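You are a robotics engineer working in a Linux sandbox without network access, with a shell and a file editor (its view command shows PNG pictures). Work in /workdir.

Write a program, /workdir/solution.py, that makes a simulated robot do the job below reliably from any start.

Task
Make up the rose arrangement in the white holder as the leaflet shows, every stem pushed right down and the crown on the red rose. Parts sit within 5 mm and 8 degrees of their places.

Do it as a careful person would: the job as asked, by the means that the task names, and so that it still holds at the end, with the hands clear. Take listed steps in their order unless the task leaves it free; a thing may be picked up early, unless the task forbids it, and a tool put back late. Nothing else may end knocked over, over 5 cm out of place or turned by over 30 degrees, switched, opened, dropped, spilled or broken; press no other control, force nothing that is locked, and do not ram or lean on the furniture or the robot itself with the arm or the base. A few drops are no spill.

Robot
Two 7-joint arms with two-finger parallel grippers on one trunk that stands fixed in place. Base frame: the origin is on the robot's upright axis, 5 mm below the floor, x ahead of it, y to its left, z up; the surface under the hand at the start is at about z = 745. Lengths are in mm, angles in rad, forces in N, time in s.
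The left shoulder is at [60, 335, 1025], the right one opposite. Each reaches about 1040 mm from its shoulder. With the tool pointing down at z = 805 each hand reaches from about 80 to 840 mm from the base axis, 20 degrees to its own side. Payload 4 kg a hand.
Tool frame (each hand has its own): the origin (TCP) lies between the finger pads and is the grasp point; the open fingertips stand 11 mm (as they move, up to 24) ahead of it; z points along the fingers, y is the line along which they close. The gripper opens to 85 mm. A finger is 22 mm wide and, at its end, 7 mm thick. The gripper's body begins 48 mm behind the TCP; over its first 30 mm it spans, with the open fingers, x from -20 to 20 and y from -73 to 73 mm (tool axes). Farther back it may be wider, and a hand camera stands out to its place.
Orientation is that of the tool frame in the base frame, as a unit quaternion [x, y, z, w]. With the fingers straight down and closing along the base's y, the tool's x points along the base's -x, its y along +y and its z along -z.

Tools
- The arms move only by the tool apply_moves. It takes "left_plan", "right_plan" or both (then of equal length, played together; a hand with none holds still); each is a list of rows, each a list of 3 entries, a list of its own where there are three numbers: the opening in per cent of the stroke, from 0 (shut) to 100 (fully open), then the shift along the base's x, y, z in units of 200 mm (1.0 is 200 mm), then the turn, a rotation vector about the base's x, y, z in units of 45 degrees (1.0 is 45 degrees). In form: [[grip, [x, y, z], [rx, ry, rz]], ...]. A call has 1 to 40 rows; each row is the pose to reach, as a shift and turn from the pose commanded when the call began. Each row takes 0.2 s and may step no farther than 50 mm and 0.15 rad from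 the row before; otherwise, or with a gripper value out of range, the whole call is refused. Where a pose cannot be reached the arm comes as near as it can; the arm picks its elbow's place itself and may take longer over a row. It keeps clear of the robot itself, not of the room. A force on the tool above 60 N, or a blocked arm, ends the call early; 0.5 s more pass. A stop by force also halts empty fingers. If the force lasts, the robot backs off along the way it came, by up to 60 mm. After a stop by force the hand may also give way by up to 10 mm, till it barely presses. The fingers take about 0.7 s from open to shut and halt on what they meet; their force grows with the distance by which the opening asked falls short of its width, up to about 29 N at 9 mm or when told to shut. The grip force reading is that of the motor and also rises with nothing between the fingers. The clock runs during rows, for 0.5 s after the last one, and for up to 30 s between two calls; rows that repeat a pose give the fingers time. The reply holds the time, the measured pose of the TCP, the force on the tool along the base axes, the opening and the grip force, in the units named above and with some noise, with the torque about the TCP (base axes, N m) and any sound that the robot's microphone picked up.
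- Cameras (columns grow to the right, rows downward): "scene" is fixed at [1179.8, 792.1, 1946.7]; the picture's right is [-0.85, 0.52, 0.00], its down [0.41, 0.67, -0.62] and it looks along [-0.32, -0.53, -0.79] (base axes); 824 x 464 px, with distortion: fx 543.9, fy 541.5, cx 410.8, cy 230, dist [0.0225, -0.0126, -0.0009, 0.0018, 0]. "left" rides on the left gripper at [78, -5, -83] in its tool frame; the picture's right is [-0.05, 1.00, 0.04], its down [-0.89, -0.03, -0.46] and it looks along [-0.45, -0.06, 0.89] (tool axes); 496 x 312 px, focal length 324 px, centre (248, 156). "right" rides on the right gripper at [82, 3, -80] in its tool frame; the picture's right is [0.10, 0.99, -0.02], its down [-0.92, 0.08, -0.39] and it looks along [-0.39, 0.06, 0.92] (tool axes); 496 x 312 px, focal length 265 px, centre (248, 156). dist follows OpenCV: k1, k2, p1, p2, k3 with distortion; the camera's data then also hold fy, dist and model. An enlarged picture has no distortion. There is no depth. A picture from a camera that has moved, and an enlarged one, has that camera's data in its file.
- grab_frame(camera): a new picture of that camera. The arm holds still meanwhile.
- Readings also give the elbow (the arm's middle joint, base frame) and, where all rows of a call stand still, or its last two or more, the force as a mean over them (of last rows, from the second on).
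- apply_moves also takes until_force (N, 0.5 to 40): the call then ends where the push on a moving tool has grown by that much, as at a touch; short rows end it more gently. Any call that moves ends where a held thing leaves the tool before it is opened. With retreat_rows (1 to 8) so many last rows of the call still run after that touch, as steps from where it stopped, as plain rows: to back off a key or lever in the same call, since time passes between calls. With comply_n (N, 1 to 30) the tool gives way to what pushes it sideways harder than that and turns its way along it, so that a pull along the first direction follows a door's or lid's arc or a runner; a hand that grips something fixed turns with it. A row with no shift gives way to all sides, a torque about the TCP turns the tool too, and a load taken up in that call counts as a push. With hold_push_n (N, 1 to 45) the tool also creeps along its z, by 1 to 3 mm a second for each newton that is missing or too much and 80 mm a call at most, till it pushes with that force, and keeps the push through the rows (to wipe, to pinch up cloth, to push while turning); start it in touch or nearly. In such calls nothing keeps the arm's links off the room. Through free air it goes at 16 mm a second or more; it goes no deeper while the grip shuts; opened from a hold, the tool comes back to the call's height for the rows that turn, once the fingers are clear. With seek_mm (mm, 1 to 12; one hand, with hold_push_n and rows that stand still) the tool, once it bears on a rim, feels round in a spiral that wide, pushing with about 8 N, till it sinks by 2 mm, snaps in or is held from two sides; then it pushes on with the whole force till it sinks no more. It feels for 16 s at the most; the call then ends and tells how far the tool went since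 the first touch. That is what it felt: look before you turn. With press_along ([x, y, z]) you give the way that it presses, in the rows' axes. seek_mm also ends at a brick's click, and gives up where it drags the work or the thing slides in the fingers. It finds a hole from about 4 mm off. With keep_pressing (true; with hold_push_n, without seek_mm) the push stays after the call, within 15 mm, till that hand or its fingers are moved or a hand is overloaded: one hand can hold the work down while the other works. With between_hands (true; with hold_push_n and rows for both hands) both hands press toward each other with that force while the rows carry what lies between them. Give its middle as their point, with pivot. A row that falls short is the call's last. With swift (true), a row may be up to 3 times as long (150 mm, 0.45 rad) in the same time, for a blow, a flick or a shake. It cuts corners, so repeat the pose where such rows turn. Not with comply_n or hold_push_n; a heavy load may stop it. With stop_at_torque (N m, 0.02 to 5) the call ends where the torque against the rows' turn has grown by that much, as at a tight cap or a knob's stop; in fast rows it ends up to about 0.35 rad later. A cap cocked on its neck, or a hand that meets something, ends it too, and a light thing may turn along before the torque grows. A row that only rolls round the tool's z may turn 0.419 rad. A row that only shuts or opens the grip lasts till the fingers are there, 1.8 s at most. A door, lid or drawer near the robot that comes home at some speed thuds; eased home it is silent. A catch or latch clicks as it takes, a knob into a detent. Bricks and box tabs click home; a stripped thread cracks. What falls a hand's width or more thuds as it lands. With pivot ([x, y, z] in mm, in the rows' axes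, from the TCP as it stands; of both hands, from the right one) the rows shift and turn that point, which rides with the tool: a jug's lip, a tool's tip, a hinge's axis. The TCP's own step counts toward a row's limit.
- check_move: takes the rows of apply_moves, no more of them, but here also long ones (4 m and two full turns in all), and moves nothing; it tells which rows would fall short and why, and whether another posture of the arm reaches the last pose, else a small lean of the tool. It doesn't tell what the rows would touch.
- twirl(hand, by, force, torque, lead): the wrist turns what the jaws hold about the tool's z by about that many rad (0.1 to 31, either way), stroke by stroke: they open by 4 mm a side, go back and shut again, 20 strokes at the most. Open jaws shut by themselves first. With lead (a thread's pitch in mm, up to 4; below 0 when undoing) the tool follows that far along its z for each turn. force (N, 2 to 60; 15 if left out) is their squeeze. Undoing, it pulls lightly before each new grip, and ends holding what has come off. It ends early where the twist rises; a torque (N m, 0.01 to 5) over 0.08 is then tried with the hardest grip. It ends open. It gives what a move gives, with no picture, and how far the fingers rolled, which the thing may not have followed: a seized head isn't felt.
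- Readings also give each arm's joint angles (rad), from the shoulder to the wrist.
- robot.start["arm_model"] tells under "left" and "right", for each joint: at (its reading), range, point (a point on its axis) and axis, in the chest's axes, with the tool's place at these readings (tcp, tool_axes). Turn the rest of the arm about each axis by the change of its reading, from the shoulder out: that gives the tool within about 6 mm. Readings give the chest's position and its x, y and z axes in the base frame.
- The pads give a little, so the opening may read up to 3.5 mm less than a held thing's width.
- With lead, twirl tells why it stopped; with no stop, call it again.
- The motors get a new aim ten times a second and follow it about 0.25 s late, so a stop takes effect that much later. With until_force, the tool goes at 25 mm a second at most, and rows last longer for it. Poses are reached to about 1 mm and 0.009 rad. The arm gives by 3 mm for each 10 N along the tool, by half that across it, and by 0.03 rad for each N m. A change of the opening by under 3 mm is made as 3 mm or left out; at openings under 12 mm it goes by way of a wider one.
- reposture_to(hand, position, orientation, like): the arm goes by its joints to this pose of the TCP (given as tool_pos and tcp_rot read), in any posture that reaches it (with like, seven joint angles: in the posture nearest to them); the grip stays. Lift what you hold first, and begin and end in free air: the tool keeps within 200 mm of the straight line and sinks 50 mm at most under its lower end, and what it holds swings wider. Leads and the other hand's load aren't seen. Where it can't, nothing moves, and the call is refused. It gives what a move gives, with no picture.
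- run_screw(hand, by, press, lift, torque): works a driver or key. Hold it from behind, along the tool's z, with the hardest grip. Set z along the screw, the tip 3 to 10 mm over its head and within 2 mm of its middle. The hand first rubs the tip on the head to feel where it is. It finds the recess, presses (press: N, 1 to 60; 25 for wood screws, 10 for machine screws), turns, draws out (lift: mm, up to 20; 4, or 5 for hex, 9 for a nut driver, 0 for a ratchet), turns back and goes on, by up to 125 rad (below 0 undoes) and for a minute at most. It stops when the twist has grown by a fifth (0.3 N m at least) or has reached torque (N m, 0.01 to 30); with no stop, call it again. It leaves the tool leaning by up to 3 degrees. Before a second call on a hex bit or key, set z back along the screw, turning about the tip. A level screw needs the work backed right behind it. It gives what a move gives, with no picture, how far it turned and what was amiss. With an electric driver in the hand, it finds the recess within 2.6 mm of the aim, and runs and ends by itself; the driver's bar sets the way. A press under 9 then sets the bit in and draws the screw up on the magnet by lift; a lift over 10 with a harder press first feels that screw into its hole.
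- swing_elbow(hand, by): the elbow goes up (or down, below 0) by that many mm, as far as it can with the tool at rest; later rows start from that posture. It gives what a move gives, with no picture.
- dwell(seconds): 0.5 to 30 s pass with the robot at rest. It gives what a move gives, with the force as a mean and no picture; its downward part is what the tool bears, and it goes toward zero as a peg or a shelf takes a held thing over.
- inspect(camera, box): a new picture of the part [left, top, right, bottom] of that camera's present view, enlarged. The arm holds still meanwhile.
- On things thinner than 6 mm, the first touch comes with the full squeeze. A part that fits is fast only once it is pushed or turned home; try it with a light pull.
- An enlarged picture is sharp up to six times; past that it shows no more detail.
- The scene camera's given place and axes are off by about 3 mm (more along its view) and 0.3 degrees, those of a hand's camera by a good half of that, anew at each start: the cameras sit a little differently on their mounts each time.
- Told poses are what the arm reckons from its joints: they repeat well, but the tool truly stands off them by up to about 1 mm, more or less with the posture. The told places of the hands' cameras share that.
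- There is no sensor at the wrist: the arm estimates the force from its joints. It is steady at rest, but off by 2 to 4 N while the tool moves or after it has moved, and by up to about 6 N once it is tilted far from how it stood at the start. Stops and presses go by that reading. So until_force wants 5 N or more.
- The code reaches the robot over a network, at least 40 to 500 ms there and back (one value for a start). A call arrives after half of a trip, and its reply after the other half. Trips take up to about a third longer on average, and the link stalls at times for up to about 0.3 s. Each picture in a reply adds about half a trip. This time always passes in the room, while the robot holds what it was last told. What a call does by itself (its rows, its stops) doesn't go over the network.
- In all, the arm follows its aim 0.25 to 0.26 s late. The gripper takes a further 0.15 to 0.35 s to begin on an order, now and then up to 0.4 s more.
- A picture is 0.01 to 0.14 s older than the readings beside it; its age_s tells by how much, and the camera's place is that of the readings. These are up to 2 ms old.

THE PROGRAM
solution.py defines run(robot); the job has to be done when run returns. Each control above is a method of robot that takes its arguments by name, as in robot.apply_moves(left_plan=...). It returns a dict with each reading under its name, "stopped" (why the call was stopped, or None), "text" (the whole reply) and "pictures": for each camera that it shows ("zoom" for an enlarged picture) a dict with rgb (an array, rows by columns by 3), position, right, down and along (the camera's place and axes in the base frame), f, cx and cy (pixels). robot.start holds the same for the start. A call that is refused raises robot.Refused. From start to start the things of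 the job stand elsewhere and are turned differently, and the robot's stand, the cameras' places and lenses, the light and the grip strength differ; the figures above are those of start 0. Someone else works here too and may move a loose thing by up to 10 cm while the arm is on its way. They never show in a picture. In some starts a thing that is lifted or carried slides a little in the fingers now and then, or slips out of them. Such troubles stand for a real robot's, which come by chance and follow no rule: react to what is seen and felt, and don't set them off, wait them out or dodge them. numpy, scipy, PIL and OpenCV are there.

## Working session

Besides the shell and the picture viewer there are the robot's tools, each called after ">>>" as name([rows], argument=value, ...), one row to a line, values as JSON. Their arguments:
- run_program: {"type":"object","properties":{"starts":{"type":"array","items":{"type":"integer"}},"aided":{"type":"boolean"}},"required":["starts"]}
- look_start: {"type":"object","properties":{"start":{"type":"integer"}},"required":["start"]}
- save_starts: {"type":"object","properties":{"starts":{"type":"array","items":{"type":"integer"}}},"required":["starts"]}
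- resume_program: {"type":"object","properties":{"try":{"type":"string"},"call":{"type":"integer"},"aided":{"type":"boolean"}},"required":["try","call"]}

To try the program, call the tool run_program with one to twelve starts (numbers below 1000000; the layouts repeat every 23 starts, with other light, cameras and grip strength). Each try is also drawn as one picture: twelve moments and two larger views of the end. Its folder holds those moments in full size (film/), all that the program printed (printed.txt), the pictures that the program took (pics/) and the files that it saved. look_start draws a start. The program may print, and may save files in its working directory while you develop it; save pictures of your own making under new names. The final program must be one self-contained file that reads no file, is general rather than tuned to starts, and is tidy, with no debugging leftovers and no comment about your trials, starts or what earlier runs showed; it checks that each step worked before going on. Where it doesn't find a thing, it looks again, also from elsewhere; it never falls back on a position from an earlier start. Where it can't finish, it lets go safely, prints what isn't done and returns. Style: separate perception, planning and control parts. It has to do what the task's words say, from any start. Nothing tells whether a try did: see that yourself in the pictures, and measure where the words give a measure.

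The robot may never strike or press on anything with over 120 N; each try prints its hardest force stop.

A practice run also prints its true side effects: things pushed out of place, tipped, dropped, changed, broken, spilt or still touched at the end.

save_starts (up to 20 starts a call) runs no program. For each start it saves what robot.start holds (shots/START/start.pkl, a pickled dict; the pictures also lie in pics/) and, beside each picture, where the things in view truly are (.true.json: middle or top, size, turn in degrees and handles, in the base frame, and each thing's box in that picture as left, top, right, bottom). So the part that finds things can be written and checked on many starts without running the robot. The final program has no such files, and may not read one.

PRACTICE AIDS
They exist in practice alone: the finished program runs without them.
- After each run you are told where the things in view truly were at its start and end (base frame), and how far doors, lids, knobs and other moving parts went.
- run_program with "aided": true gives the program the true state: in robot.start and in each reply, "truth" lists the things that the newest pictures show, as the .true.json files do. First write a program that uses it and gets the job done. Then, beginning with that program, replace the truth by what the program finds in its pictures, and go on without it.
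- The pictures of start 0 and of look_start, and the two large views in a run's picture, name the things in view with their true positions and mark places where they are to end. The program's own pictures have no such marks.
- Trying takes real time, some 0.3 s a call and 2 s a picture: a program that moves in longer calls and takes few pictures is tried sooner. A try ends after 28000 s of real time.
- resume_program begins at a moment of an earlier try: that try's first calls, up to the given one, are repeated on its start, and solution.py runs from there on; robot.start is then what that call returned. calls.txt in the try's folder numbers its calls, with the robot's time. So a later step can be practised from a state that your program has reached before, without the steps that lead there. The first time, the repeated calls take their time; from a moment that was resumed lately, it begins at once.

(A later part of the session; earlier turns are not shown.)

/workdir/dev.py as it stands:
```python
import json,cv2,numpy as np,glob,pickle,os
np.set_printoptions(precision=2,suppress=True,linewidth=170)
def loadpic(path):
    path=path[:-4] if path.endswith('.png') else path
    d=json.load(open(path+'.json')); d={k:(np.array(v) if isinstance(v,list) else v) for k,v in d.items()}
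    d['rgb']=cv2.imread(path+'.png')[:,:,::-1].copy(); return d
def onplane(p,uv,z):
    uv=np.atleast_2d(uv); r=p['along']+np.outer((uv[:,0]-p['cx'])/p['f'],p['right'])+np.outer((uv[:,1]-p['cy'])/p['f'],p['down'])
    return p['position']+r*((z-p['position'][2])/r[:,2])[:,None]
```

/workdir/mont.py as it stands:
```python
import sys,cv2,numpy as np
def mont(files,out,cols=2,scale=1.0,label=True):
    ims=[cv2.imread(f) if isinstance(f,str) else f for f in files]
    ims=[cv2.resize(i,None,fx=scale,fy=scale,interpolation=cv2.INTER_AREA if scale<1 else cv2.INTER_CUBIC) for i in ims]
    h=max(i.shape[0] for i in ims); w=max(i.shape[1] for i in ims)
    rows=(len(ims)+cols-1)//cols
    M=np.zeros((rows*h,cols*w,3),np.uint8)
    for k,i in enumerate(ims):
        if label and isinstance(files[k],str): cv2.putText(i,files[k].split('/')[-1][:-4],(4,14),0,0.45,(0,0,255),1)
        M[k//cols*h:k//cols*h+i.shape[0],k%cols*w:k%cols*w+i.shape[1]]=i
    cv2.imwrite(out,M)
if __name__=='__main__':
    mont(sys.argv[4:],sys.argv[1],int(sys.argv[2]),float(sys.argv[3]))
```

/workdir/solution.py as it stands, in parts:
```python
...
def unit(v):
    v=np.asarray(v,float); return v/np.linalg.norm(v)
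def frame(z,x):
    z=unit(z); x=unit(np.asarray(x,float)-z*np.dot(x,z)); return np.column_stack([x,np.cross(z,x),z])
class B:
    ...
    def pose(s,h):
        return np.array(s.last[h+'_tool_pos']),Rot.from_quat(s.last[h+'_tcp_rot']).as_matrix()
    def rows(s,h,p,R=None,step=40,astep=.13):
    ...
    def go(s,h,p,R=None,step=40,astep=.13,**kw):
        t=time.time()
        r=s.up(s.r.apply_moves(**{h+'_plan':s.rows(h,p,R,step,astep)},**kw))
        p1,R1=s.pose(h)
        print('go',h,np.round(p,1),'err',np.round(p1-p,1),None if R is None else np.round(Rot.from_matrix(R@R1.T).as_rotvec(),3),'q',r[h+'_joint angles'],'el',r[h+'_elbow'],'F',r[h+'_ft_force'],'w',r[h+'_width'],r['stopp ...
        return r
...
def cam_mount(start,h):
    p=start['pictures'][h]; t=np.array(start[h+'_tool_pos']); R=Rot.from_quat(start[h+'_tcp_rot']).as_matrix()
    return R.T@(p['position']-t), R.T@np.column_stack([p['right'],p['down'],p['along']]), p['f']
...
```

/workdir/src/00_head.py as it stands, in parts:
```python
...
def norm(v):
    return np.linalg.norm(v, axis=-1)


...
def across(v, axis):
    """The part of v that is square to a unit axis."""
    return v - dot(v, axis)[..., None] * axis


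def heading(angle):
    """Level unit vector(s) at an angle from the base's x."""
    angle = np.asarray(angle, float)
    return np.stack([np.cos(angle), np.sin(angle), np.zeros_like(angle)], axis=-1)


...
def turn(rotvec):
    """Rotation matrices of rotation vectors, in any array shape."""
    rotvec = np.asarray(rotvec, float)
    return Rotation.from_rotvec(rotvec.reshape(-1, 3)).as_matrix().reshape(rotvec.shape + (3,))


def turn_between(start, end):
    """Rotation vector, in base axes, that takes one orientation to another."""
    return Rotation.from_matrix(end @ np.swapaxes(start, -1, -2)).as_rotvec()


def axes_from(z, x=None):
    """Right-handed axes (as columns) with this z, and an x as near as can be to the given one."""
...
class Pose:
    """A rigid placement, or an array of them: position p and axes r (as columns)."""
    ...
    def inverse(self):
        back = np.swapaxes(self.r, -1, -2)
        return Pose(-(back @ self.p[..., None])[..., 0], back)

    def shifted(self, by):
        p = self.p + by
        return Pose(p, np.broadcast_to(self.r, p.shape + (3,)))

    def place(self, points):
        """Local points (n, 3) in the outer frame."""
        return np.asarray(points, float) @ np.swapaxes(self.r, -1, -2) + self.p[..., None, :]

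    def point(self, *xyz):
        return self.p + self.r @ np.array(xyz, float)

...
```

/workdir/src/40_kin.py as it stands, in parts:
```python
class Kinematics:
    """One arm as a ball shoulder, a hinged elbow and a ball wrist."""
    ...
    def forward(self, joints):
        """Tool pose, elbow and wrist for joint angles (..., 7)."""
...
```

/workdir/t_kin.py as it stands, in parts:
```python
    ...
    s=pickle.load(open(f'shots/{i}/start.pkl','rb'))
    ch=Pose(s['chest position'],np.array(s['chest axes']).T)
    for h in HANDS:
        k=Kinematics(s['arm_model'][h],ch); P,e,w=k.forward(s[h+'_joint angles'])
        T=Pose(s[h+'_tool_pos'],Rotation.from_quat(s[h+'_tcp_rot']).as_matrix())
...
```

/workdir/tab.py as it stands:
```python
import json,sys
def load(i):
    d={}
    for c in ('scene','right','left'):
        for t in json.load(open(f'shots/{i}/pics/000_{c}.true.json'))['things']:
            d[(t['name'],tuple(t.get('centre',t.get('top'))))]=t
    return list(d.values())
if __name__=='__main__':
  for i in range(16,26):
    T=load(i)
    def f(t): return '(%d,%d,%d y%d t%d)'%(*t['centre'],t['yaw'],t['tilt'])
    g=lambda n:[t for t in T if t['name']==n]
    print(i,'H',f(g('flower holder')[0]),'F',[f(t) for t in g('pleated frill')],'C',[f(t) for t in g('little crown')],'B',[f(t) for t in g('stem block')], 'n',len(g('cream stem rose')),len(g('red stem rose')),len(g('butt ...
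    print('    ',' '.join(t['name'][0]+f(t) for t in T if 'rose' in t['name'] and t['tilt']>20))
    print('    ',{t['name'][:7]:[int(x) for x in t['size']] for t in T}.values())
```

View /workdir/viz/a.png

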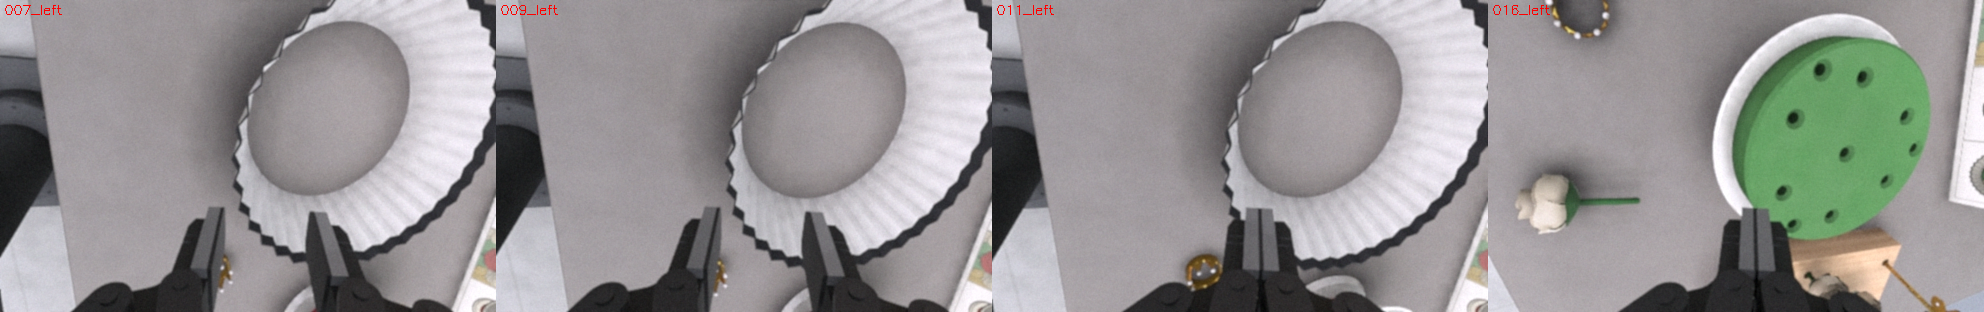

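View /workdir/viz/b.png

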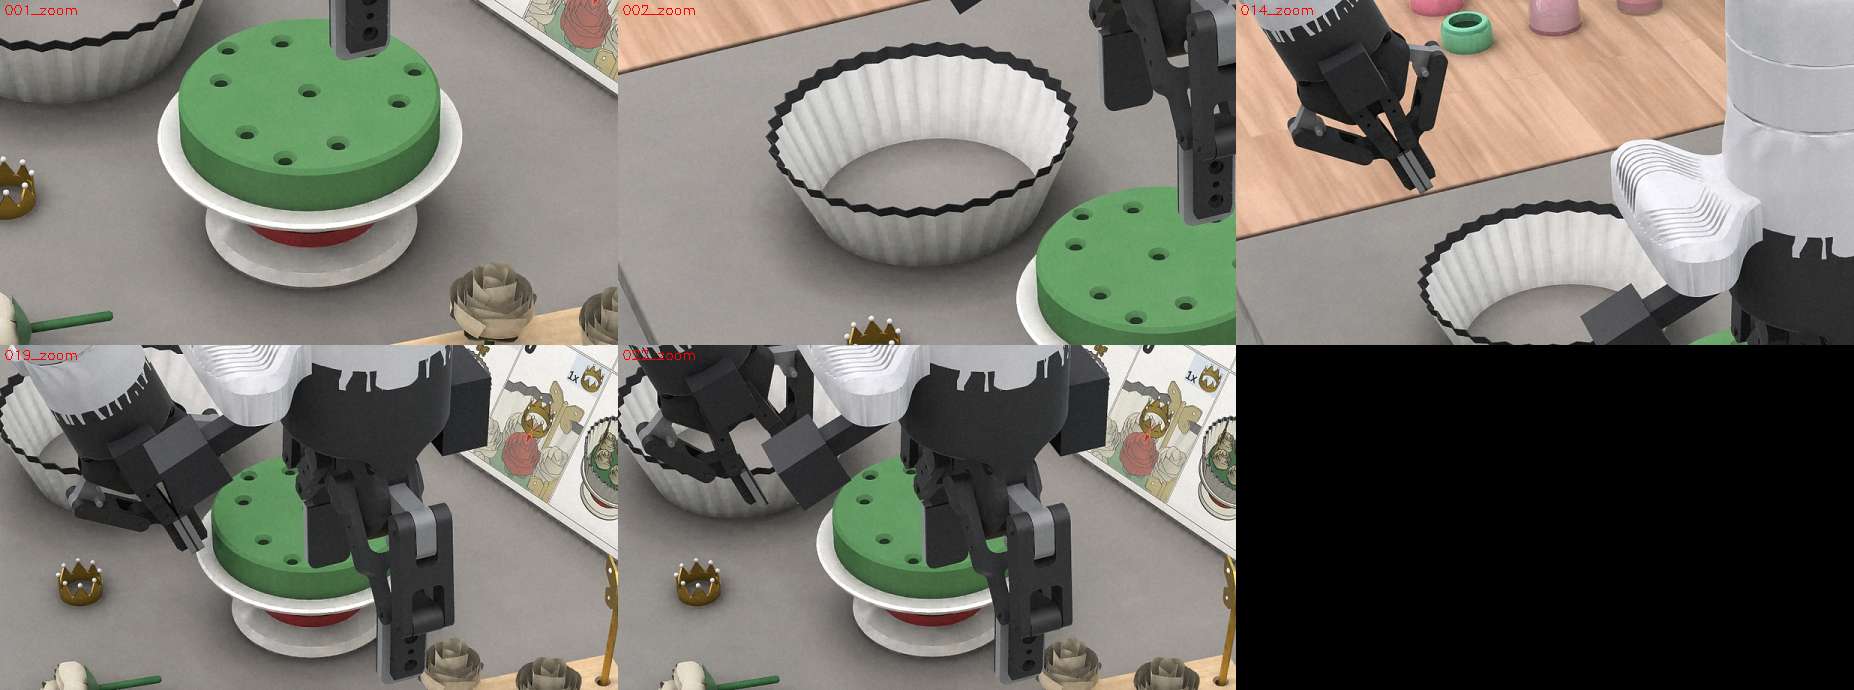

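```bash
cd /workdir; cat > src/42_solids.py <<'E'


def segment_distance(points, a, b):
    along = np.clip(dot(points - a, b - a) / max(dot(b - a, b - a), 1e-9), 0, 1)
    return norm(points - a - along[..., None] * (b - a))


class Rod:
    def __init__(self, a, b, radius):
        self.a, self.b, self.radius = a, b, radius
        self.middle, self.extent = (a + b) / 2, norm(b - a) / 2 + radius

    def distance(self, points):
        return segment_distance(points, self.a, self.b) - self.radius


class Box:
    def __init__(self, pose, half):
        self.pose, self.half = pose, np.asarray(half, float)
        self.middle, self.extent = pose.p, norm(self.half)

    def distance(self, points):
        over = np.abs(self.pose.local(points)) - self.half
        return norm(np.maximum(over, 0)) + np.minimum(over.max(axis=-1), 0)


class Lathe:
    """A solid of revolution whose section is a convex polygon of (radius, height), anticlockwise."""

    def __init__(self, pose, section):
        self.pose, self.section = pose, np.asarray(section, float)
        height = (self.section[:, 1].min() + self.section[:, 1].max()) / 2
        self.middle, self.extent = pose.point(0, 0, height), norm(self.section - [0, height]).max()

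    def distance(self, points):
        local = self.pose.local(points)
        flat = np.stack([np.hypot(local[..., 0], local[..., 1]), local[..., 2]], axis=-1)
        nearest, inside = np.inf, True
        for a, b in zip(self.section, np.roll(self.section, -1, axis=0)):
            if a[0] or b[0]:
                nearest = np.minimum(nearest, segment_distance(flat, a, b))
                inside = inside & ((flat - a) @ [a[1] - b[1], b[0] - a[0]] > 0)
        return np.where(inside, -nearest, nearest)


def clearance(poses, balls, solids, floor, cap=30.0):
    """Least gap, up to cap, from balls (x, y, z, radius) that ride on each pose to the solids and the floor."""
    points = poses.place(balls[:, :3])
    radii = np.broadcast_to(balls[:, 3], points.shape[:-1])
    gaps = np.minimum(points[..., 2] - radii - floor, cap)
    for solid in solids:
        offset = points - solid.middle
        near = dot(offset, offset) < (solid.extent + cap + radii) ** 2
        if near.any():
            gaps[near] = np.minimum(gaps[near], solid.distance(points[near]) - radii[near])
    return gaps.min(axis=-1)


def fingertip_reach(opening):
    """How far the fingertips stand ahead of the TCP."""
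    return np.sqrt(57.5 ** 2 - (opening / 2 - 5.7) ** 2) - 33


def hand_balls(opening):
    """The gripper, its camera and the wrist as balls in the tool frame."""
    tip, face = fingertip_reach(opening), opening / 2
    knuckle, outer = np.array([face + 7.5, tip - 44.5]), np.array([face + 25.5, tip - 51])
    crank = np.array([56 + 0.08 * opening, -63 - 0.28 * opening])
    finger = [(x, face + 3.7, z, 4.2) for x in (-7.5, 0, 7.5) for z in np.linspace(tip - 3.5, tip - 35, 6)]
    finger += [(x, *yz, 7) for x in (-7, 7) for yz in [(face + 11, tip - 37), (face + 18, tip - 45)]]
    finger += [(x, *yz, 7.5) for x in (-7, 7) for yz in np.linspace(outer, crank, 4)]
    finger += [(x, *yz, 7) for x in (-13, 0, 13) for yz in np.linspace(knuckle, [13, -77], 5)[:-1]]
    body = [(0, y, z, 17) for y, z in ((0, -64), (-22, -78), (22, -78), (0, -90))]
    body += [(22 * np.cos(a), 22 * np.sin(a), -112, 17) for a in np.arange(6) * np.pi / 3]
    body += [(0, 0, z, r) for z, r in ((-140, 41), (-180, 41), (-220, 43), (-265, 48), (-310, 55))]
    body += [(-45, y, z, 15) for y in (-8, 8) for z in (-93, -111)]
    body += [(82, 0, -97, 22), (55, 0, -110, 11)]
    body += [(x, y, -149, 16) for x in (48, 68) for y in (-35, -12, 12, 35)]
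    return np.array(finger + [(x, -y, z, r) for x, y, z, r in finger] + body, float)
E
cat > src/44_route.py <<'E'


def follow(kinematics, path, joints):
    """Postures along a path of poses, each near the given joint angles; None where the arm can't follow."""
    options, cost = kinematics.postures(path)
    strayed = np.abs(options - joints[:, None])[..., 3:].max(axis=-1)
    cost = np.where(strayed < 1.5, cost + 0.3 * norm(options - joints[:, None]) ** 2, np.inf)
    if not np.isfinite(cost.min(axis=1)[2:-1]).all():
        return None
    chosen = options[np.arange(len(joints)), cost.argmin(axis=1)]
    return np.where(np.isfinite(cost.min(axis=1))[:, None], chosen, joints)


def plan_route(kinematics, start, joints, goal, posture, balls, solids, floor):
    """The shortest of some arched ways to the goal that keeps clear: (poses, postures, gap), or None."""
    size = max(np.abs(posture - joints).max() / 0.12, norm(goal.p - start.p) / 20, 14)
    t = np.linspace(0, 1, int(size) + 1)[:, None]
    swept = joints + t * (posture - joints)
    free = kinematics.forward(swept)[0]
    straight = start.p + t * (goal.p - start.p)
    swung = free.p + (1 - t) * (start.p - free.p[0]) + t * (goal.p - free.p[-1])
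    axes = turn((1 - t) * turn_between(free.r[0], start.r) + t * turn_between(free.r[-1], goal.r)) @ free.r
    direct = turn(t * turn_between(start.r, goal.r)) @ start.r
    if norm(turn_between(axes, direct)).max() < 0.6:
        axes = direct
    arch = np.sin(np.pi * t)
    inward = unit(across(kinematics.shoulder - straight, UP))
    wanted = min(20.0, clearance(Pose(straight, axes)[[0, -1]], balls, solids, floor).min() - 0.5)
    best = None
    for lift in (0, 40, 90, 150, 220):
        for line in (straight, straight + 70 * arch * inward, swung, straight + 160 * arch * inward):
            path = Pose(line + lift * np.minimum(1, 1.6 * arch) * UP, axes)
            postures = follow(kinematics, path, swept)
            if postures is None:
                continue
            gap = clearance(path, balls, solids, floor).min()
            if gap >= wanted:
                return path, postures, np.inf
            if best is None or gap > best[2]:
                best = path, postures, gap
    return best
E
cat > src/60_arm.py <<'E'


class Trouble(Exception):
    """A step didn't go as planned."""


class Arm:
    """Moves one arm and keeps its latest readings."""

    ROW_TURN = 0.14

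    def __init__(self, robot, hand, readings):
        self.robot, self.hand, self.readings = robot, hand, readings
        chest = Pose(readings["chest position"], np.array(readings["chest axes"]).T)
        self.kinematics = Kinematics(readings["arm_model"][hand], chest)
        self.opening = min(self.width, 85.0)
        self.load = np.zeros((0, 4))

    pose = property(lambda self: Pose(self.readings[self.hand + "_tool_pos"],
                                      Rotation.from_quat(self.readings[self.hand + "_tcp_rot"]).as_matrix()))
    joints = property(lambda self: np.array(self.readings[self.hand + "_joint angles"]))
    width = property(lambda self: self.readings[self.hand + "_width"])
    force = property(lambda self: np.array(self.readings[self.hand + "_ft_force"]))

    def solids(self):
        """The arm as an obstacle for the other one."""
        _, elbow, wrist = self.kinematics.forward(self.joints)
        pose = self.pose
        return [Rod(self.kinematics.shoulder, elbow, 65), Rod(elbow, wrist, 65), Rod(wrist, pose.point(0, 0, -40), 80),
                Rod(pose.point(70, 0, -150), pose.point(80, 0, -95), 45)]

    def _note(self, reply):
        self.readings.update({key: value for key, value in reply.items() if key != "pictures"})
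        return reply["stopped"]

    def _rows(self, poses, step):
        """Rows that lead through the poses in steps that the robot takes."""
        start = last = self.pose
        rows = []
        for pose in poses:
            twist = turn_between(last.r, pose.r)
            count = max(1, int(np.ceil(max(norm(pose.p - last.p) / step, norm(twist) / self.ROW_TURN))))
            for t in np.arange(1, count + 1) / count:
                shift = last.p + t * (pose.p - last.p) - start.p
                swing = turn_between(start.r, turn(t * twist) @ last.r)
                if rows and swing @ rows[-1][2] < -5:
                    swing = swing - 2 * np.pi * unit(swing)
                rows.append([self.opening / 0.85, (shift / 200).tolist(), (swing / (np.pi / 4)).tolist()])
            last = pose
        return rows

    def _play(self, rows, **options):
        return self._note(self.robot.apply_moves(**{self.hand + "_plan": rows}, **options))

    def line(self, goal, step=25.0, **options):
        """Goes straight to a pose; gives why it was stopped, if it was."""
        return self._play(self._rows([goal], max(step, norm(goal.p - self.pose.p) / 39)), **options)

    def grip(self, opening):
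        self.opening = float(np.clip(opening, 0, 85))
        return self._play([[self.opening / 0.85, [0, 0, 0], [0, 0, 0]]] * 3)

    def is_at(self, goal, within=4.0):
        return norm(self.pose.p - goal.p) < within and norm(turn_between(self.pose.r, goal.r)) < 0.05

    def reposture(self, goal, posture):
        try:
            return self._note(self.robot.reposture_to(
                hand=self.hand, position=goal.p.tolist(), orientation=Rotation.from_matrix(goal.r).as_quat().tolist(),
                like=posture.tolist()))
        except self.robot.Refused as refusal:
            raise Trouble(f"the {self.hand} arm can't change its posture: {refusal}") from None

    def run(self, path, postures):
        """Follows a planned route: by rows where the robot finds them in reach, else by its joints."""
        strides = np.maximum(norm(np.diff(path.p, axis=0)) / 45, norm(turn_between(path.r[:-1], path.r[1:])) / self.ROW_TURN)
        rows_before = np.concatenate([[0], np.cumsum(np.ceil(strides))])
        done = 0
        while done < len(strides):
            end = max(done + 1, np.searchsorted(rows_before, rows_before[done] + 37) - 1)
            rows = self._rows([path[i] for i in range(done + 1, end + 1)], 45)
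            if "fall short" in self.robot.check_move(**{self.hand + "_plan": rows})["text"]:
                end = min(done + 8, len(strides))
                stopped = self.reposture(path[end], postures[end])
            else:
                stopped = self._play(rows)
            if stopped or not self.is_at(path[end], 8):
                raise Trouble(f"the {self.hand} arm stopped on its way: {stopped}")
            done = end

    def travel(self, goal, solids, floor, posture=None):
        """Goes through free air to a pose, and ends in about the given or the easiest posture."""
        if posture is None:
            options, cost = self.kinematics.postures(goal)
            if not np.isfinite(cost.min()):
                raise Trouble(f"a pose is out of the {self.hand} arm's reach")
            posture = options[np.argmin(cost + 0.1 * norm(options - self.joints))]
        balls = np.vstack([hand_balls(self.width), self.load])
        route = plan_route(self.kinematics, self.pose, self.joints, goal, posture, balls, solids, floor)
        if route is None or route[2] < 4:
            raise Trouble(f"there is no clear way for the {self.hand} arm")
        self.run(*route[:2])
        if norm(np.subtract(*self.kinematics.forward([self.joints, posture])[1])) > 90:
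            self.reposture(goal, posture)
E
cat > exp/base2.py <<'E'
import time
def az(d): return heading(np.radians(d))
def show(r,*names,zmin=0):
    for t in r.get('truth',[]):
        if any(n in t['name'] for n in names) and t['centre'][2]>zmin and 'leaflet' not in t['name']: print('   T',t['name'],t['centre'],'yaw',t['yaw'],'tilt',t['tilt'],t['foot_top_z'])
class X:
    def __init__(s,robot):
        s.r=robot; rd=dict(robot.start); s.a={h:Arm(robot,h,rd) for h in HANDS}; s.m={}
        for h,p in robot.start['pictures'].items():
            c=Pose(p['position'],np.column_stack([p['right'],p['down'],p['along']])); s.m[h]=(s.a[h].pose.inverse()@c if h in HANDS else c,p)
    def zoom(s,h,P,rad):
        c,p=s.m[h]
        if h in HANDS: c=s.a[h].pose@c
        q=c.local(np.asarray(P,float)); u=p['cx']+p['f']*q[0]/q[2]; v=p['cy']+p['f']*q[1]/q[2]; r=p['f']*rad/q[2]; H,W=p['rgb'].shape[:2]
        return s.r.inspect(camera=h,box=[int(x) for x in (max(0,u-r),max(0,v-r),min(W,u+r),min(H,v+r))])
    def best(s,h,poses):
        c=[s.a[h].kinematics.postures(p)[1].min() for p in poses]; return poses[int(np.argmin(c))]
    def go(s,h,pose):
        t=time.time(); s.a[h].travel(pose,s.a['left' if h=='right' else 'right'].solids(),930); print('travel',h,pose.p.round(),(s.a[h].pose.p-pose.p).round(1),s.a[h].joints,'%.1fs'%(time.time()-t))
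    def line(s,h,pose,step=20,**kw):
        st=s.a[h].line(pose,step,**kw); print('line',h,pose.p.round(),(s.a[h].pose.p-pose.p).round(1),s.a[h].force,s.a[h].width,st,s.a[h].readings.pop('sound',''))
    def jaw(s,h,w):
        st=s.a[h].grip(w); print('jaw',w,s.a[h].width,s.a[h].readings[h+'_grip_force'],s.a[h].force,st)
    def look(s,h,eye,target):
        m=s.m[h][0].inverse(); base=axes_from(target-eye)
        s.go(h,s.best(h,[Pose(eye,base@turn([0,0,a]))@m for a in np.arange(12)*np.pi/6]))
E
cat > exp/e3.py <<'E'
def run(robot):
    x=X(robot); L,Rr='left','right'
    T=robot.start['truth']; g=lambda n:[t for t in T if n in t['name']]
    ho=g('holder')[0]; s=ho['size'][0]/180; z0=ho['foot_top_z'][0]; H=np.array([*ho['centre'][:2],z0+99.4*s]); U=UP
    fr=g('frill')[0]; F=np.array([*fr['centre'][:2],z0])
    x.go(Rr,Pose([250,-100,1150],axes_from(-U,az(140))))
    o=az(130); w=np.radians(21)
    zt=-np.cos(w)*U-np.sin(w)*o; G=o*(105*s)+66*s*U+4*zt
    P=x.best(L,[Pose(F+G,axes_from(zt,az(130+a))) for a in(90,-90)]); R=P.r
    x.jaw(L,30); x.go(L,P.shifted(150*U)); x.line(L,P.shifted(-50*zt)); x.line(L,P); x.jaw(L,0)
    show(robot.grab_frame(camera=L),'frill')
    x.line(L,P.shifted(125*U)); show(x.zoom('scene',F+160*U,130),'frill')
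    x.go(L,Pose(H+G+25*U,R)); show(robot.grab_frame(camera=L),'frill')
    x.line(L,Pose(H+G-45*U,R),4,until_force=6); show(x.zoom('scene',H,130),'frill','holder')
    x.jaw(L,25); x.line(L,x.a[L].pose.shifted(-60*zt)); x.line(L,x.a[L].pose.shifted(80*U)); show(x.zoom('scene',H,130),'frill','holder')
    S=np.array([480,-70,1000.])
    x.look(L,S+[50,400,30],S)
    def carry(t,hole,Ln,grip,a1,a2,w,shut,pics):
        c=np.array(t['centre']); top=t['foot_top_z'][1]-1
        P=x.best(Rr,[Pose([c[0],c[1],top-grip],axes_from(-U,az(a1+a))) for a in (0,180)])
        Q=x.best(Rr,[Pose(hole+(Ln-grip)*U,axes_from(-U,az(a2+a))) for a in (0,180)])
        x.jaw(Rr,w); x.go(Rr,P.shifted(100*U)); x.line(Rr,P); x.jaw(Rr,shut)
        x.line(Rr,P.shifted(160*U)); r=robot.grab_frame(camera='right')
        if pics:
            for a in (90,180):
                x.go(Rr,Pose(S+[0,0,Ln/2-grip],axes_from(-U,az(a)))); r=x.zoom(L,S,Ln*.6); show(r,'',zmin=900)
        x.go(Rr,Q.shifted(95*U))
        x.line(Rr,Q.shifted(10*U)); r=robot.grab_frame(camera='right'); show(r,'',zmin=880); print('hole',hole)
        x.line(Rr,Q.shifted(-45*U),3,until_force=6); print('depth',Q.p[2]-x.a[Rr].pose.p[2])
        x.line(Rr,Q.shifted(-45*U),1,until_force=8); print('depth',Q.p[2]-x.a[Rr].pose.p[2])
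        x.jaw(Rr,w); x.line(Rr,Q.shifted(60*U)); r=robot.grab_frame(camera='right'); show(r,'',zmin=830)
    y=ho['yaw']
    ro=[t for t in g('cream') if t['tilt']<10]
    carry(ro[0],H+52.2*s*az(y),89*s,16,180,y+90,58,0,True)
    carry(g('red')[0],H,113.7*s,16,180,y,58,0,False)
    bu=g('butt')
    carry(bu[0],H+64.3*s*az(y+330),134.5*s,0,bu[0]['yaw']+90,y+330,62,44,True)
    carry(bu[1],H+64.3*s*az(y+210),134.5*s,0,bu[0]['yaw'],y+210+90,25,0,False)
    x.go(Rr,Pose([250,-100,1150],axes_from(-U,az(140))))
    c=np.array(g('crown')[0]['centre']); P=x.best(L,[Pose([c[0],c[1],z0+26],axes_from(-U,az(y+30+a))) for a in (90,270)]); R=P.r
    x.go(L,P.shifted(250*U)); x.jaw(L,55); x.line(L,P); x.jaw(L,0); show(robot.grab_frame(camera='left'),'crown')
    x.line(L,P.shifted(250*U)); x.go(L,Pose([H[0],H[1],1020],R)); r=robot.grab_frame(camera='left'); show(r,'crown','red')
    x.line(L,Pose([H[0],H[1],960],R))
    x.line(L,Pose([H[0],H[1],910],R),2,until_force=5); show(x.zoom('scene',H+80*U,50),'crown','red')
    x.jaw(L,50); x.line(L,Pose([H[0],H[1],1020],R)); x.go(L,Pose([400,400,1100],R));  show(x.zoom('scene',H+80*U,50),'crown','red'); x.zoom('scene',H,130)
E
cat > pics.sh <<'E'
#!/bin/bash
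# montage of last run's pictures: a = hand cameras, b = scene
D=${1:-$(ls -d runs/*|tail -1)}
python3 - <<P
import glob,cv2
from mont import mont
F=[f for f in sorted(glob.glob('$D/pics/*.png')) if '/000_' not in f]
a=[f for f in F if cv2.imread(f).shape[1]==496]; b=[f for f in F if f not in a]
if a: mont(a[:24],'viz/a.png',4,1)
if b: mont(b[:9],'viz/b.png',3,.75)
P
E
chmod +x pics.sh; cat src/*.py exp/base2.py exp/e3.py > solution.py
```

```text
(no output)
```

>>> run_program(starts=[5], aided=true)

```text
start 5: the program crashed; ended at 156 s after 94 calls; force stops 0; side effects: bq butterfly2 is still touched; picture: runs/008_start5/film.png
truly, at the start (base frame, mm): flower holder middle [526.0, 107.0, 794.0], turned -93.0 degrees; pleated frill middle [446.0, 352.0, 778.0], turned 8.0 degrees; cream stem rose middle [343.0, 54.0, 767.0], turned -98.0 degrees; cream stem rose middle [423.0, -167.0, 767.0], turned -14.0 degrees; cream stem rose middle [559.0, -73.0, 795.0], turned -133.0 degrees; cream stem rose middle [549.0, -143.0, 795.0], turned -135.0 degrees; cream stem rose middle [615.0, -115.0, 795.0], turned -165.0 degrees; cream stem rose middle [609.0, -185.0, 795.0], turned 21.0 degrees; red stem rose middle [541.0, -212.0, 807.0], turned -57.0 degrees; butterfly pick middle [675.0, -96.0, 817.0], turned -96.0 degrees; butterfly pick middle [662.0, -156.0, 817.0], turned -96.0 degrees; butterfly pick middle [661.0, -228.0, 817.0], turned -96.0 degrees; little crown middle [364.0, 193.0, 756.0], turned 33.0 degrees; stem block middle [573.0, -147.0, 764.0], turned -96.0 degrees
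truly, at the end (base frame, mm): flower holder middle [527.0, 107.0, 794.0], turned -94.0 degrees; pleated frill middle [526.0, 109.0, 847.0], turned 8.0 degrees; cream stem rose middle [343.0, 54.0, 767.0], turned -98.0 degrees; cream stem rose middle [423.0, -167.0, 767.0], turned -14.0 degrees; cream stem rose middle [555.0, 148.0, 858.0], turned -64.0 degrees; cream stem rose middle [549.0, -143.0, 795.0], turned -135.0 degrees; cream stem rose middle [615.0, -116.0, 795.0], turned -165.0 degrees; cream stem rose middle [608.0, -185.0, 795.0], turned 22.0 degrees; red stem rose middle [501.0, 145.0, 864.0], turned -9.0 degrees; butterfly pick middle [492.0, 51.0, 867.0], turned -33.0 degrees; butterfly pick middle [662.0, -163.0, 976.0], turned -97.0 degrees; butterfly pick middle [661.0, -229.0, 818.0], turned -96.0 degrees; little crown middle [364.0, 193.0, 756.0], turned 33.0 degrees; stem block middle [573.0, -147.0, 764.0], turned -96.0 degrees; rose arrangement leaflet middle [836.0, 173.0, 869.0], turned -74.0 degrees
 pick [481.0, -71.0, 999.0] yaw 0.0 tilt 3 [933.0, 1065.0]
travel right [ 480.  -70. 1066.] [-0.2  0.3 -0.5] [ 0.394  0.457 -0.265  1.22   0.117  1.473  2.492] 3.0s
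   T butterfly pick [481.0, -70.0, 999.0] yaw 90.0 tilt 3 [933.0, 1065.0]
travel right [ 492.   54. 1070.] [-0.4 -0.1 -0.4] [ 0.792  0.674  0.175  0.819 -0.113  1.653  0.332] 3.7s
line right [492.  54. 985.] [-0.1 -0.1 -0.2] [0.3 0.  0.8] 48.0 None 
   T butterfly pick [492.0, 55.0, 918.0] yaw -33.0 tilt 3 [852.0, 984.0]
hole [491.75793871  54.27184954 843.19111111]
line right [492.  54. 930.] [0.5 1.6 4. ] [-0.1  0.9  6.1] 48.0 None 
depth 41.002222222222144
line right [492.  54. 930.] [0.3 0.4 4. ] [-0.2  0.8 11.2] 48.0 None 
depth 41.002222222222144
jaw 62 62.4 0.1 [ 0.2 -0.1 -0.1] None
line right [ 492.   54. 1035.] [-0.6 -2.5 -6.8] [-1.2  0.6 -1.7] 62.4 None 
   T pleated frill [526.0, 109.0, 847.0] yaw 8.0 tilt 0 [815.0, 880.0]
   T cream stem rose [555.0, 148.0, 858.0] yaw -64.0 tilt 72 [816.0, 901.0]
   T red stem rose [501.0, 145.0, 864.0] yaw -9.0 tilt 90 [837.0, 890.0]
   T butterfly pick [492.0, 51.0, 867.0] yaw -33.0 tilt 2 [801.0, 933.0]
jaw 25 25.2 0.1 [-1.1  0.4 -1.5] None
travel right [ 662. -156.  982.] [1.2 0.2 0.1] [ 0.511  0.89   0.698  0.784 -0.524  1.6   -1.719] 4.7s
line right [ 662. -156.  882.] [-0.9  0.  -1.1] [ 0.6 -1.  -0.1] 25.2 None 
jaw 0 4.8 48.9 [ 0.6 -0.8  2.1] None
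line right [ 662. -156. 1042.] [ 0.  -0.9 -0.8] [-0.8  1.5 -1.3] 4.8 None 
Traceback (most recent call last):
  File "solution.py", line 461, in run
    carry(bu[1],H+64.3*s*az(y+210),134.5*s,0,bu[0]['yaw'],y+210+90,25,0,False)
    ~~~~~^^^^^^^^^^^^^^^^^^^^^^^^^^^^^^^^^^^^^^^^^^^^^^^^^^^^^^^^^^^^^^^^^^^^^
  File "solution.py", line 450, in carry
    x.go(Rr,Q.shifted(95*U))
    ~~~~^^^^^^^^^^^^^^^^^^^^
  File "solution.py", line 416, in go
    t=time.time(); s.a[h].travel(pose,s.a['left' if h=='right' else 'right'].solids(),930); print('travel',h,pose.p.round(),(s.a[h].pose.p-pose.p).round(1),s.a[h].joints,'%.1fs'%(time.time()-t))
                   ~~~~~~~~~~~~~^^^^^^^^^^^^^^^^^^^^^^^^^^^^^^^^^^^^^^^^^^^^^^^^^^^^^^^^^^
  File "solution.py", line 389, in travel
    raise Trouble(f"a pose is out of the {self.hand} arm's reach")
<run_path>.Trouble: a pose is out of the right arm's reach
```

```bash
cd /workdir; D=$(ls -d runs/*|tail -1); cut -c1-200 $D/printed.txt | grep -v '^travel' | grep -v '^line.*None $'; ./pics.sh
```

```text
jaw 30 29.5 0.0 [ 0.5 -0.3  0. ] None
jaw 0 4.0 47.8 [-1.2 -1.2  1.1] None
   T pleated frill [449.0, 354.0, 779.0] yaw 10.0 tilt 1 [745.0, 813.0]
   T pleated frill [448.0, 353.0, 903.0] yaw 10.0 tilt 1 [868.0, 938.0]
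   T pleated frill [529.0, 107.0, 899.0] yaw 9.0 tilt 1 [865.0, 934.0]
line left [461. 185. 859.] [ 1.1  0.8 42.9] [ 0.8 -3.2 -0.2] 4.0 stopped in row 10 (left hand): the force on the tool changed by as much as was asked; the commanded pose now lies on the row's line, as
   T flower holder [528.0, 105.0, 794.0] yaw -93.0 tilt 0 [746.0, 843.0]
   T pleated frill [529.0, 108.0, 874.0] yaw 9.0 tilt 1 [838.0, 909.0]
jaw 25 24.8 0.1 [ 1.4 -2.5  0. ] None
   T flower holder [528.0, 106.0, 794.0] yaw -93.0 tilt 0 [746.0, 843.0]
   T pleated frill [527.0, 104.0, 847.0] yaw 8.0 tilt 0 [815.0, 880.0]
jaw 58 58.3 0.1 [ 0.3 -0.7 -0.8] None
jaw 0 42.4 51.5 [ 0.2 -0.6 -0.2] None
   T cream stem rose [481.0, -70.0, 999.0] yaw -44.0 tilt 4 [954.0, 1044.0]
   T cream stem rose [480.0, -69.0, 999.0] yaw 46.0 tilt 4 [953.0, 1044.0]
   T cream stem rose [523.0, 56.0, 896.0] yaw -138.0 tilt 4 [850.0, 941.0]
hole [523.32877279  56.02994855 843.19111111]
line right [523.  56. 869.] [ 0.2  0.1 46.1] [-0.3 -0.4  2.2] 41.5 stopped in row 6 (right hand): the force on the tool changed by as much as was asked; the commanded pose now lies on the row's line, 
depth -1.0866666666665878
line right [523.  56. 869.] [ 0.6  0.3 46.1] [-0.7 -0.4  1.8] 41.5 stopped in row 6 (right hand): the force on the tool changed by as much as was asked; the commanded pose now lies on the row's line, 
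depth -1.0866666666665878
jaw 58 58.3 0.0 [-0.5 -0.2  1. ] None
   T pleated frill [530.0, 105.0, 847.0] yaw 9.0 tilt 0 [815.0, 880.0]
   T cream stem rose [561.0, 153.0, 864.0] yaw -86.0 tilt 90 [833.0, 894.0]
jaw 58 58.3 0.1 [-0.4  0.6 -0.9] None
jaw 0 43.2 50.9 [-0.1  0.4  2.3] None
   T red stem rose [525.0, 107.0, 907.0] yaw -150.0 tilt 5 [849.0, 965.0]
hole [526.         107.         843.19111111]
line right [526. 107. 893.] [ 0.   0.1 46.3] [-0.4  0.   0.5] 43.2 stopped in row 6 (right hand): the force on the tool changed by as much as was asked; the commanded pose now lies on the row's line, 
depth -1.3355555555556293
line right [526. 107. 893.] [ 0.   0.1 46.3] [-0.5  0.4  0.5] 43.2 stopped in row 6 (right hand): the force on the tool changed by as much as was asked; the commanded pose now lies on the row's line, 
depth -1.3355555555556293
jaw 58 58.3 0.0 [-0.6  0.3  0.2] None
   T pleated frill [528.0, 108.0, 847.0] yaw 9.0 tilt 0 [815.0, 880.0]
   T cream stem rose [556.0, 148.0, 858.0] yaw -62.0 tilt 72 [816.0, 901.0]
   T red stem rose [502.0, 144.0, 864.0] yaw -8.0 tilt 90 [837.0, 890.0]
jaw 62 62.4 0.0 [ 0.1  0.  -0.4] None
jaw 44 48.8 23.9 [1.  0.6 0.2] None
   T butterfly pick [481.0, -71.0, 999.0] yaw 0.0 tilt 3 [933.0, 1065.0]
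   T butterfly pick [481.0, -70.0, 999.0] yaw 90.0 tilt 3 [933.0, 1065.0]
   T butterfly pick [492.0, 55.0, 918.0] yaw -33.0 tilt 3 [852.0, 984.0]
hole [491.75793871  54.27184954 843.19111111]
depth 41.002222222222144
depth 41.002222222222144
jaw 62 62.4 0.1 [ 0.2 -0.1 -0.1] None
   T pleated frill [526.0, 109.0, 847.0] yaw 8.0 tilt 0 [815.0, 880.0]
   T cream stem rose [555.0, 148.0, 858.0] yaw -64.0 tilt 72 [816.0, 901.0]
   T red stem rose [501.0, 145.0, 864.0] yaw -9.0 tilt 90 [837.0, 890.0]
   T butterfly pick [492.0, 51.0, 867.0] yaw -33.0 tilt 2 [801.0, 933.0]
jaw 25 25.2 0.1 [-1.1  0.4 -1.5] None
jaw 0 4.8 48.9 [ 0.6 -0.8  2.1] None
Traceback (most recent call last):
  File "solution.py", line 461, in run
    carry(bu[1],H+64.3*s*az(y+210),134.5*s,0,bu[0]['yaw'],y+210+90,25,0,False)
    ~~~~~^^^^^^^^^^^^^^^^^^^^^^^^^^^^^^^^^^^^^^^^^^^^^^^^^^^^^^^^^^^^^^^^^^^^^
  File "solution.py", line 450, in carry
    x.go(Rr,Q.shifted(95*U))
    ~~~~^^^^^^^^^^^^^^^^^^^^
  File "solution.py", line 416, in go
    t=time.time(); s.a[h].travel(pose,s.a['left' if h=='right' else 'right'].solids(),930); print('travel',h,pose.p.round(),(s.a[h].pose.p-pose.p).round(1),s.a[h].joints,'%.1fs'%(time.time()-t))
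                   ~~~~~~~~~~~~~^^^^^^^^^^^^^^^^^^^^^^^^^^^^^^^^^^^^^^^^^^^^^^^^^^^^^^^^^^
  File "solution.py", line 389, in travel
    raise Trouble(f"a pose is out of the {self.hand} arm's reach")
<run_path>.Trouble: a pose is out of the right arm's reach
```

View /workdir/viz/a.png

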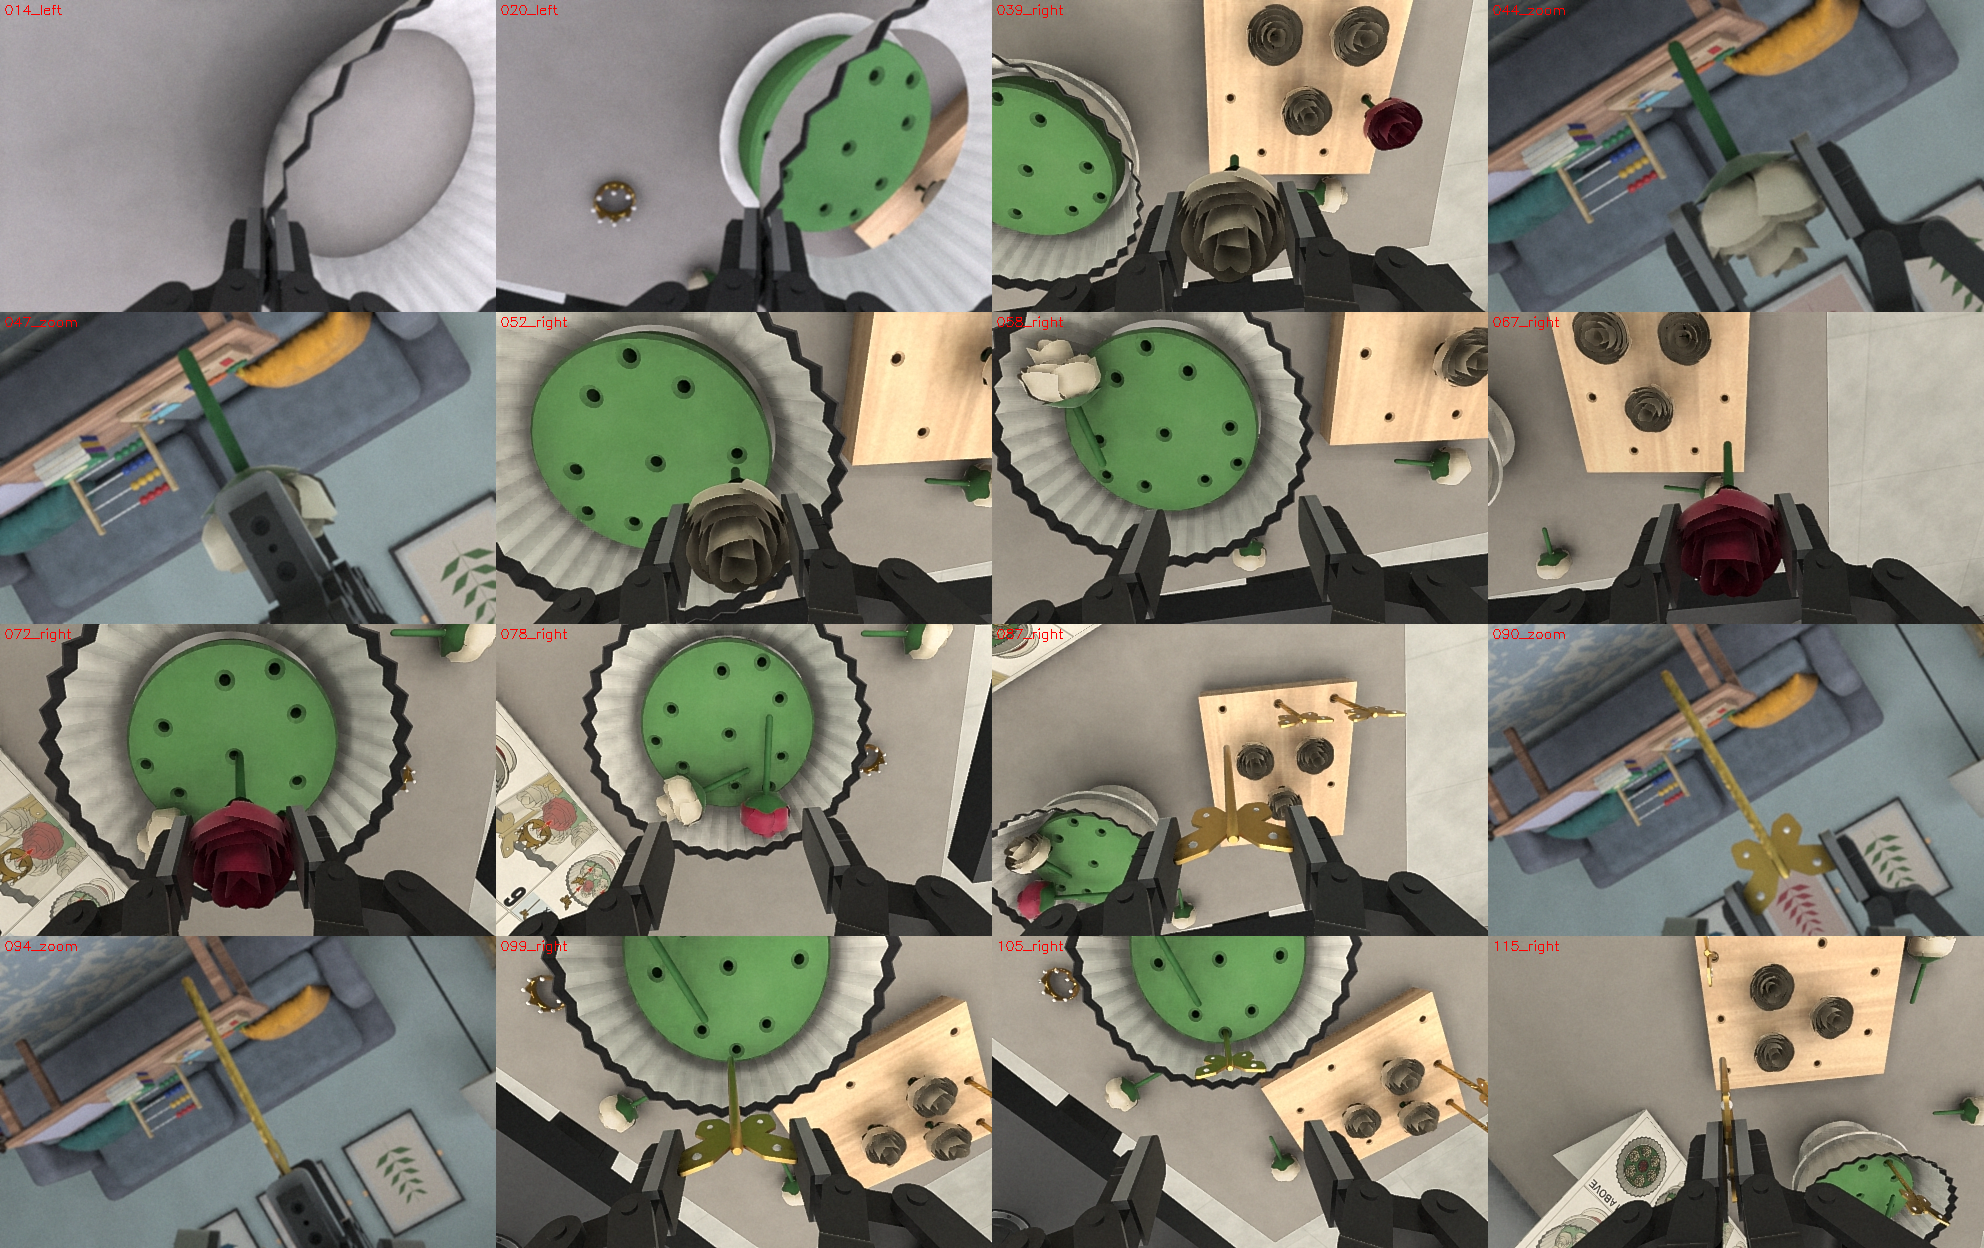

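```bash
cd /workdir; grep stopped runs/008_start5/printed.txt | head -2
```

```text
line left [461. 185. 859.] [ 1.1  0.8 42.9] [ 0.8 -3.2 -0.2] 4.0 stopped in row 10 (left hand): the force on the tool changed by as much as was asked; the commanded pose now lies on the row's line, as far along as the tool got 
line right [523.  56. 869.] [ 0.2  0.1 46.1] [-0.3 -0.4  2.2] 41.5 stopped in row 6 (right hand): the force on the tool changed by as much as was asked; the commanded pose now lies on the row's line, as far along as the tool got 
```

```bash
cd /workdir; cat > exp/e4.py <<'E'
def run(robot):
    x=X(robot); L,Rr='left','right'
    T=robot.start['truth']; g=lambda n:[t for t in T if n in t['name']]
    ho=g('holder')[0]; s=ho['size'][0]/180; z0=ho['foot_top_z'][0]; U=UP
    x.go(L,Pose([350,550,1150],axes_from(-U,az(140))))
    c=np.array(g('crown')[0]['centre']); R=axes_from(-U,az(90)); P=Pose([c[0],c[1],z0+26],R)
    x.go(Rr,P.shifted(250*U)); x.jaw(Rr,55); x.line(Rr,P.shifted(60*U)); x.zoom(Rr,c,35); x.line(Rr,P); x.jaw(Rr,0); show(x.zoom(Rr,c,35),'crown')
    x.line(Rr,P.shifted(250*U))
    Rd=np.array([540.,-210,863])
    x.go(Rr,Pose(Rd+130*U,R))
    x.look(L,Rd+[-130,330,160],Rd)
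    show(x.zoom(L,Rd+115*U,30),'crown')
    for off in ([0,0,0],[3,0,0],[0,5,0]):
        x.line(Rr,Pose(Rd+off+40*U,R)); x.zoom(Rr,Rd+10*U,45)
        x.line(Rr,Pose(Rd+off+0*U,R),2,until_force=5); show(x.zoom(L,Rd-5*U,40),'crown','red')
        x.jaw(Rr,50); x.line(Rr,Pose(Rd+60*U,R)); r=x.zoom(L,Rd-5*U,40); show(r,'crown','red')
        robot.dwell(seconds=3); r=x.zoom(Rr,Rd,45); show(r,'crown','red')
        c=np.array([t for t in r['truth'] if 'crown' in t['name']][0]['centre'])
        x.line(Rr,Pose(c+17*U,R)); x.jaw(Rr,0); x.line(Rr,Pose(c+60*U,R))
        Rd[:2]=c[:2]
    x.line(Rr,Pose(c+130*U,R)); x.go(L,Pose([350,550,1150],axes_from(-U,az(140))))
    x.go(Rr,P.shifted(250*U)); x.line(Rr,P); x.jaw(Rr,60); x.line(Rr,P.shifted(250*U))
    for t in g('cream'):
        if t['tilt']>80:
            c=np.array(t['centre']); x.look(Rr,c+[0,0,330],c); show(x.zoom(Rr,c,52),'cream')
    Lf=np.array([836.,173,869]); n=az(-74-90)
    for d in (-25,25):
        x.look(Rr,Lf+450*az(-74-90+d)+300*U,Lf); r=robot.grab_frame(camera=Rr); print([t for t in r['truth'] if 'leaflet' in t['name']])
    x.zoom(Rr,Lf+150*az(-74)+40*n-70*U,70)
E
cat src/*.py exp/base2.py exp/e4.py > solution.py
```

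```text
(no output)
```

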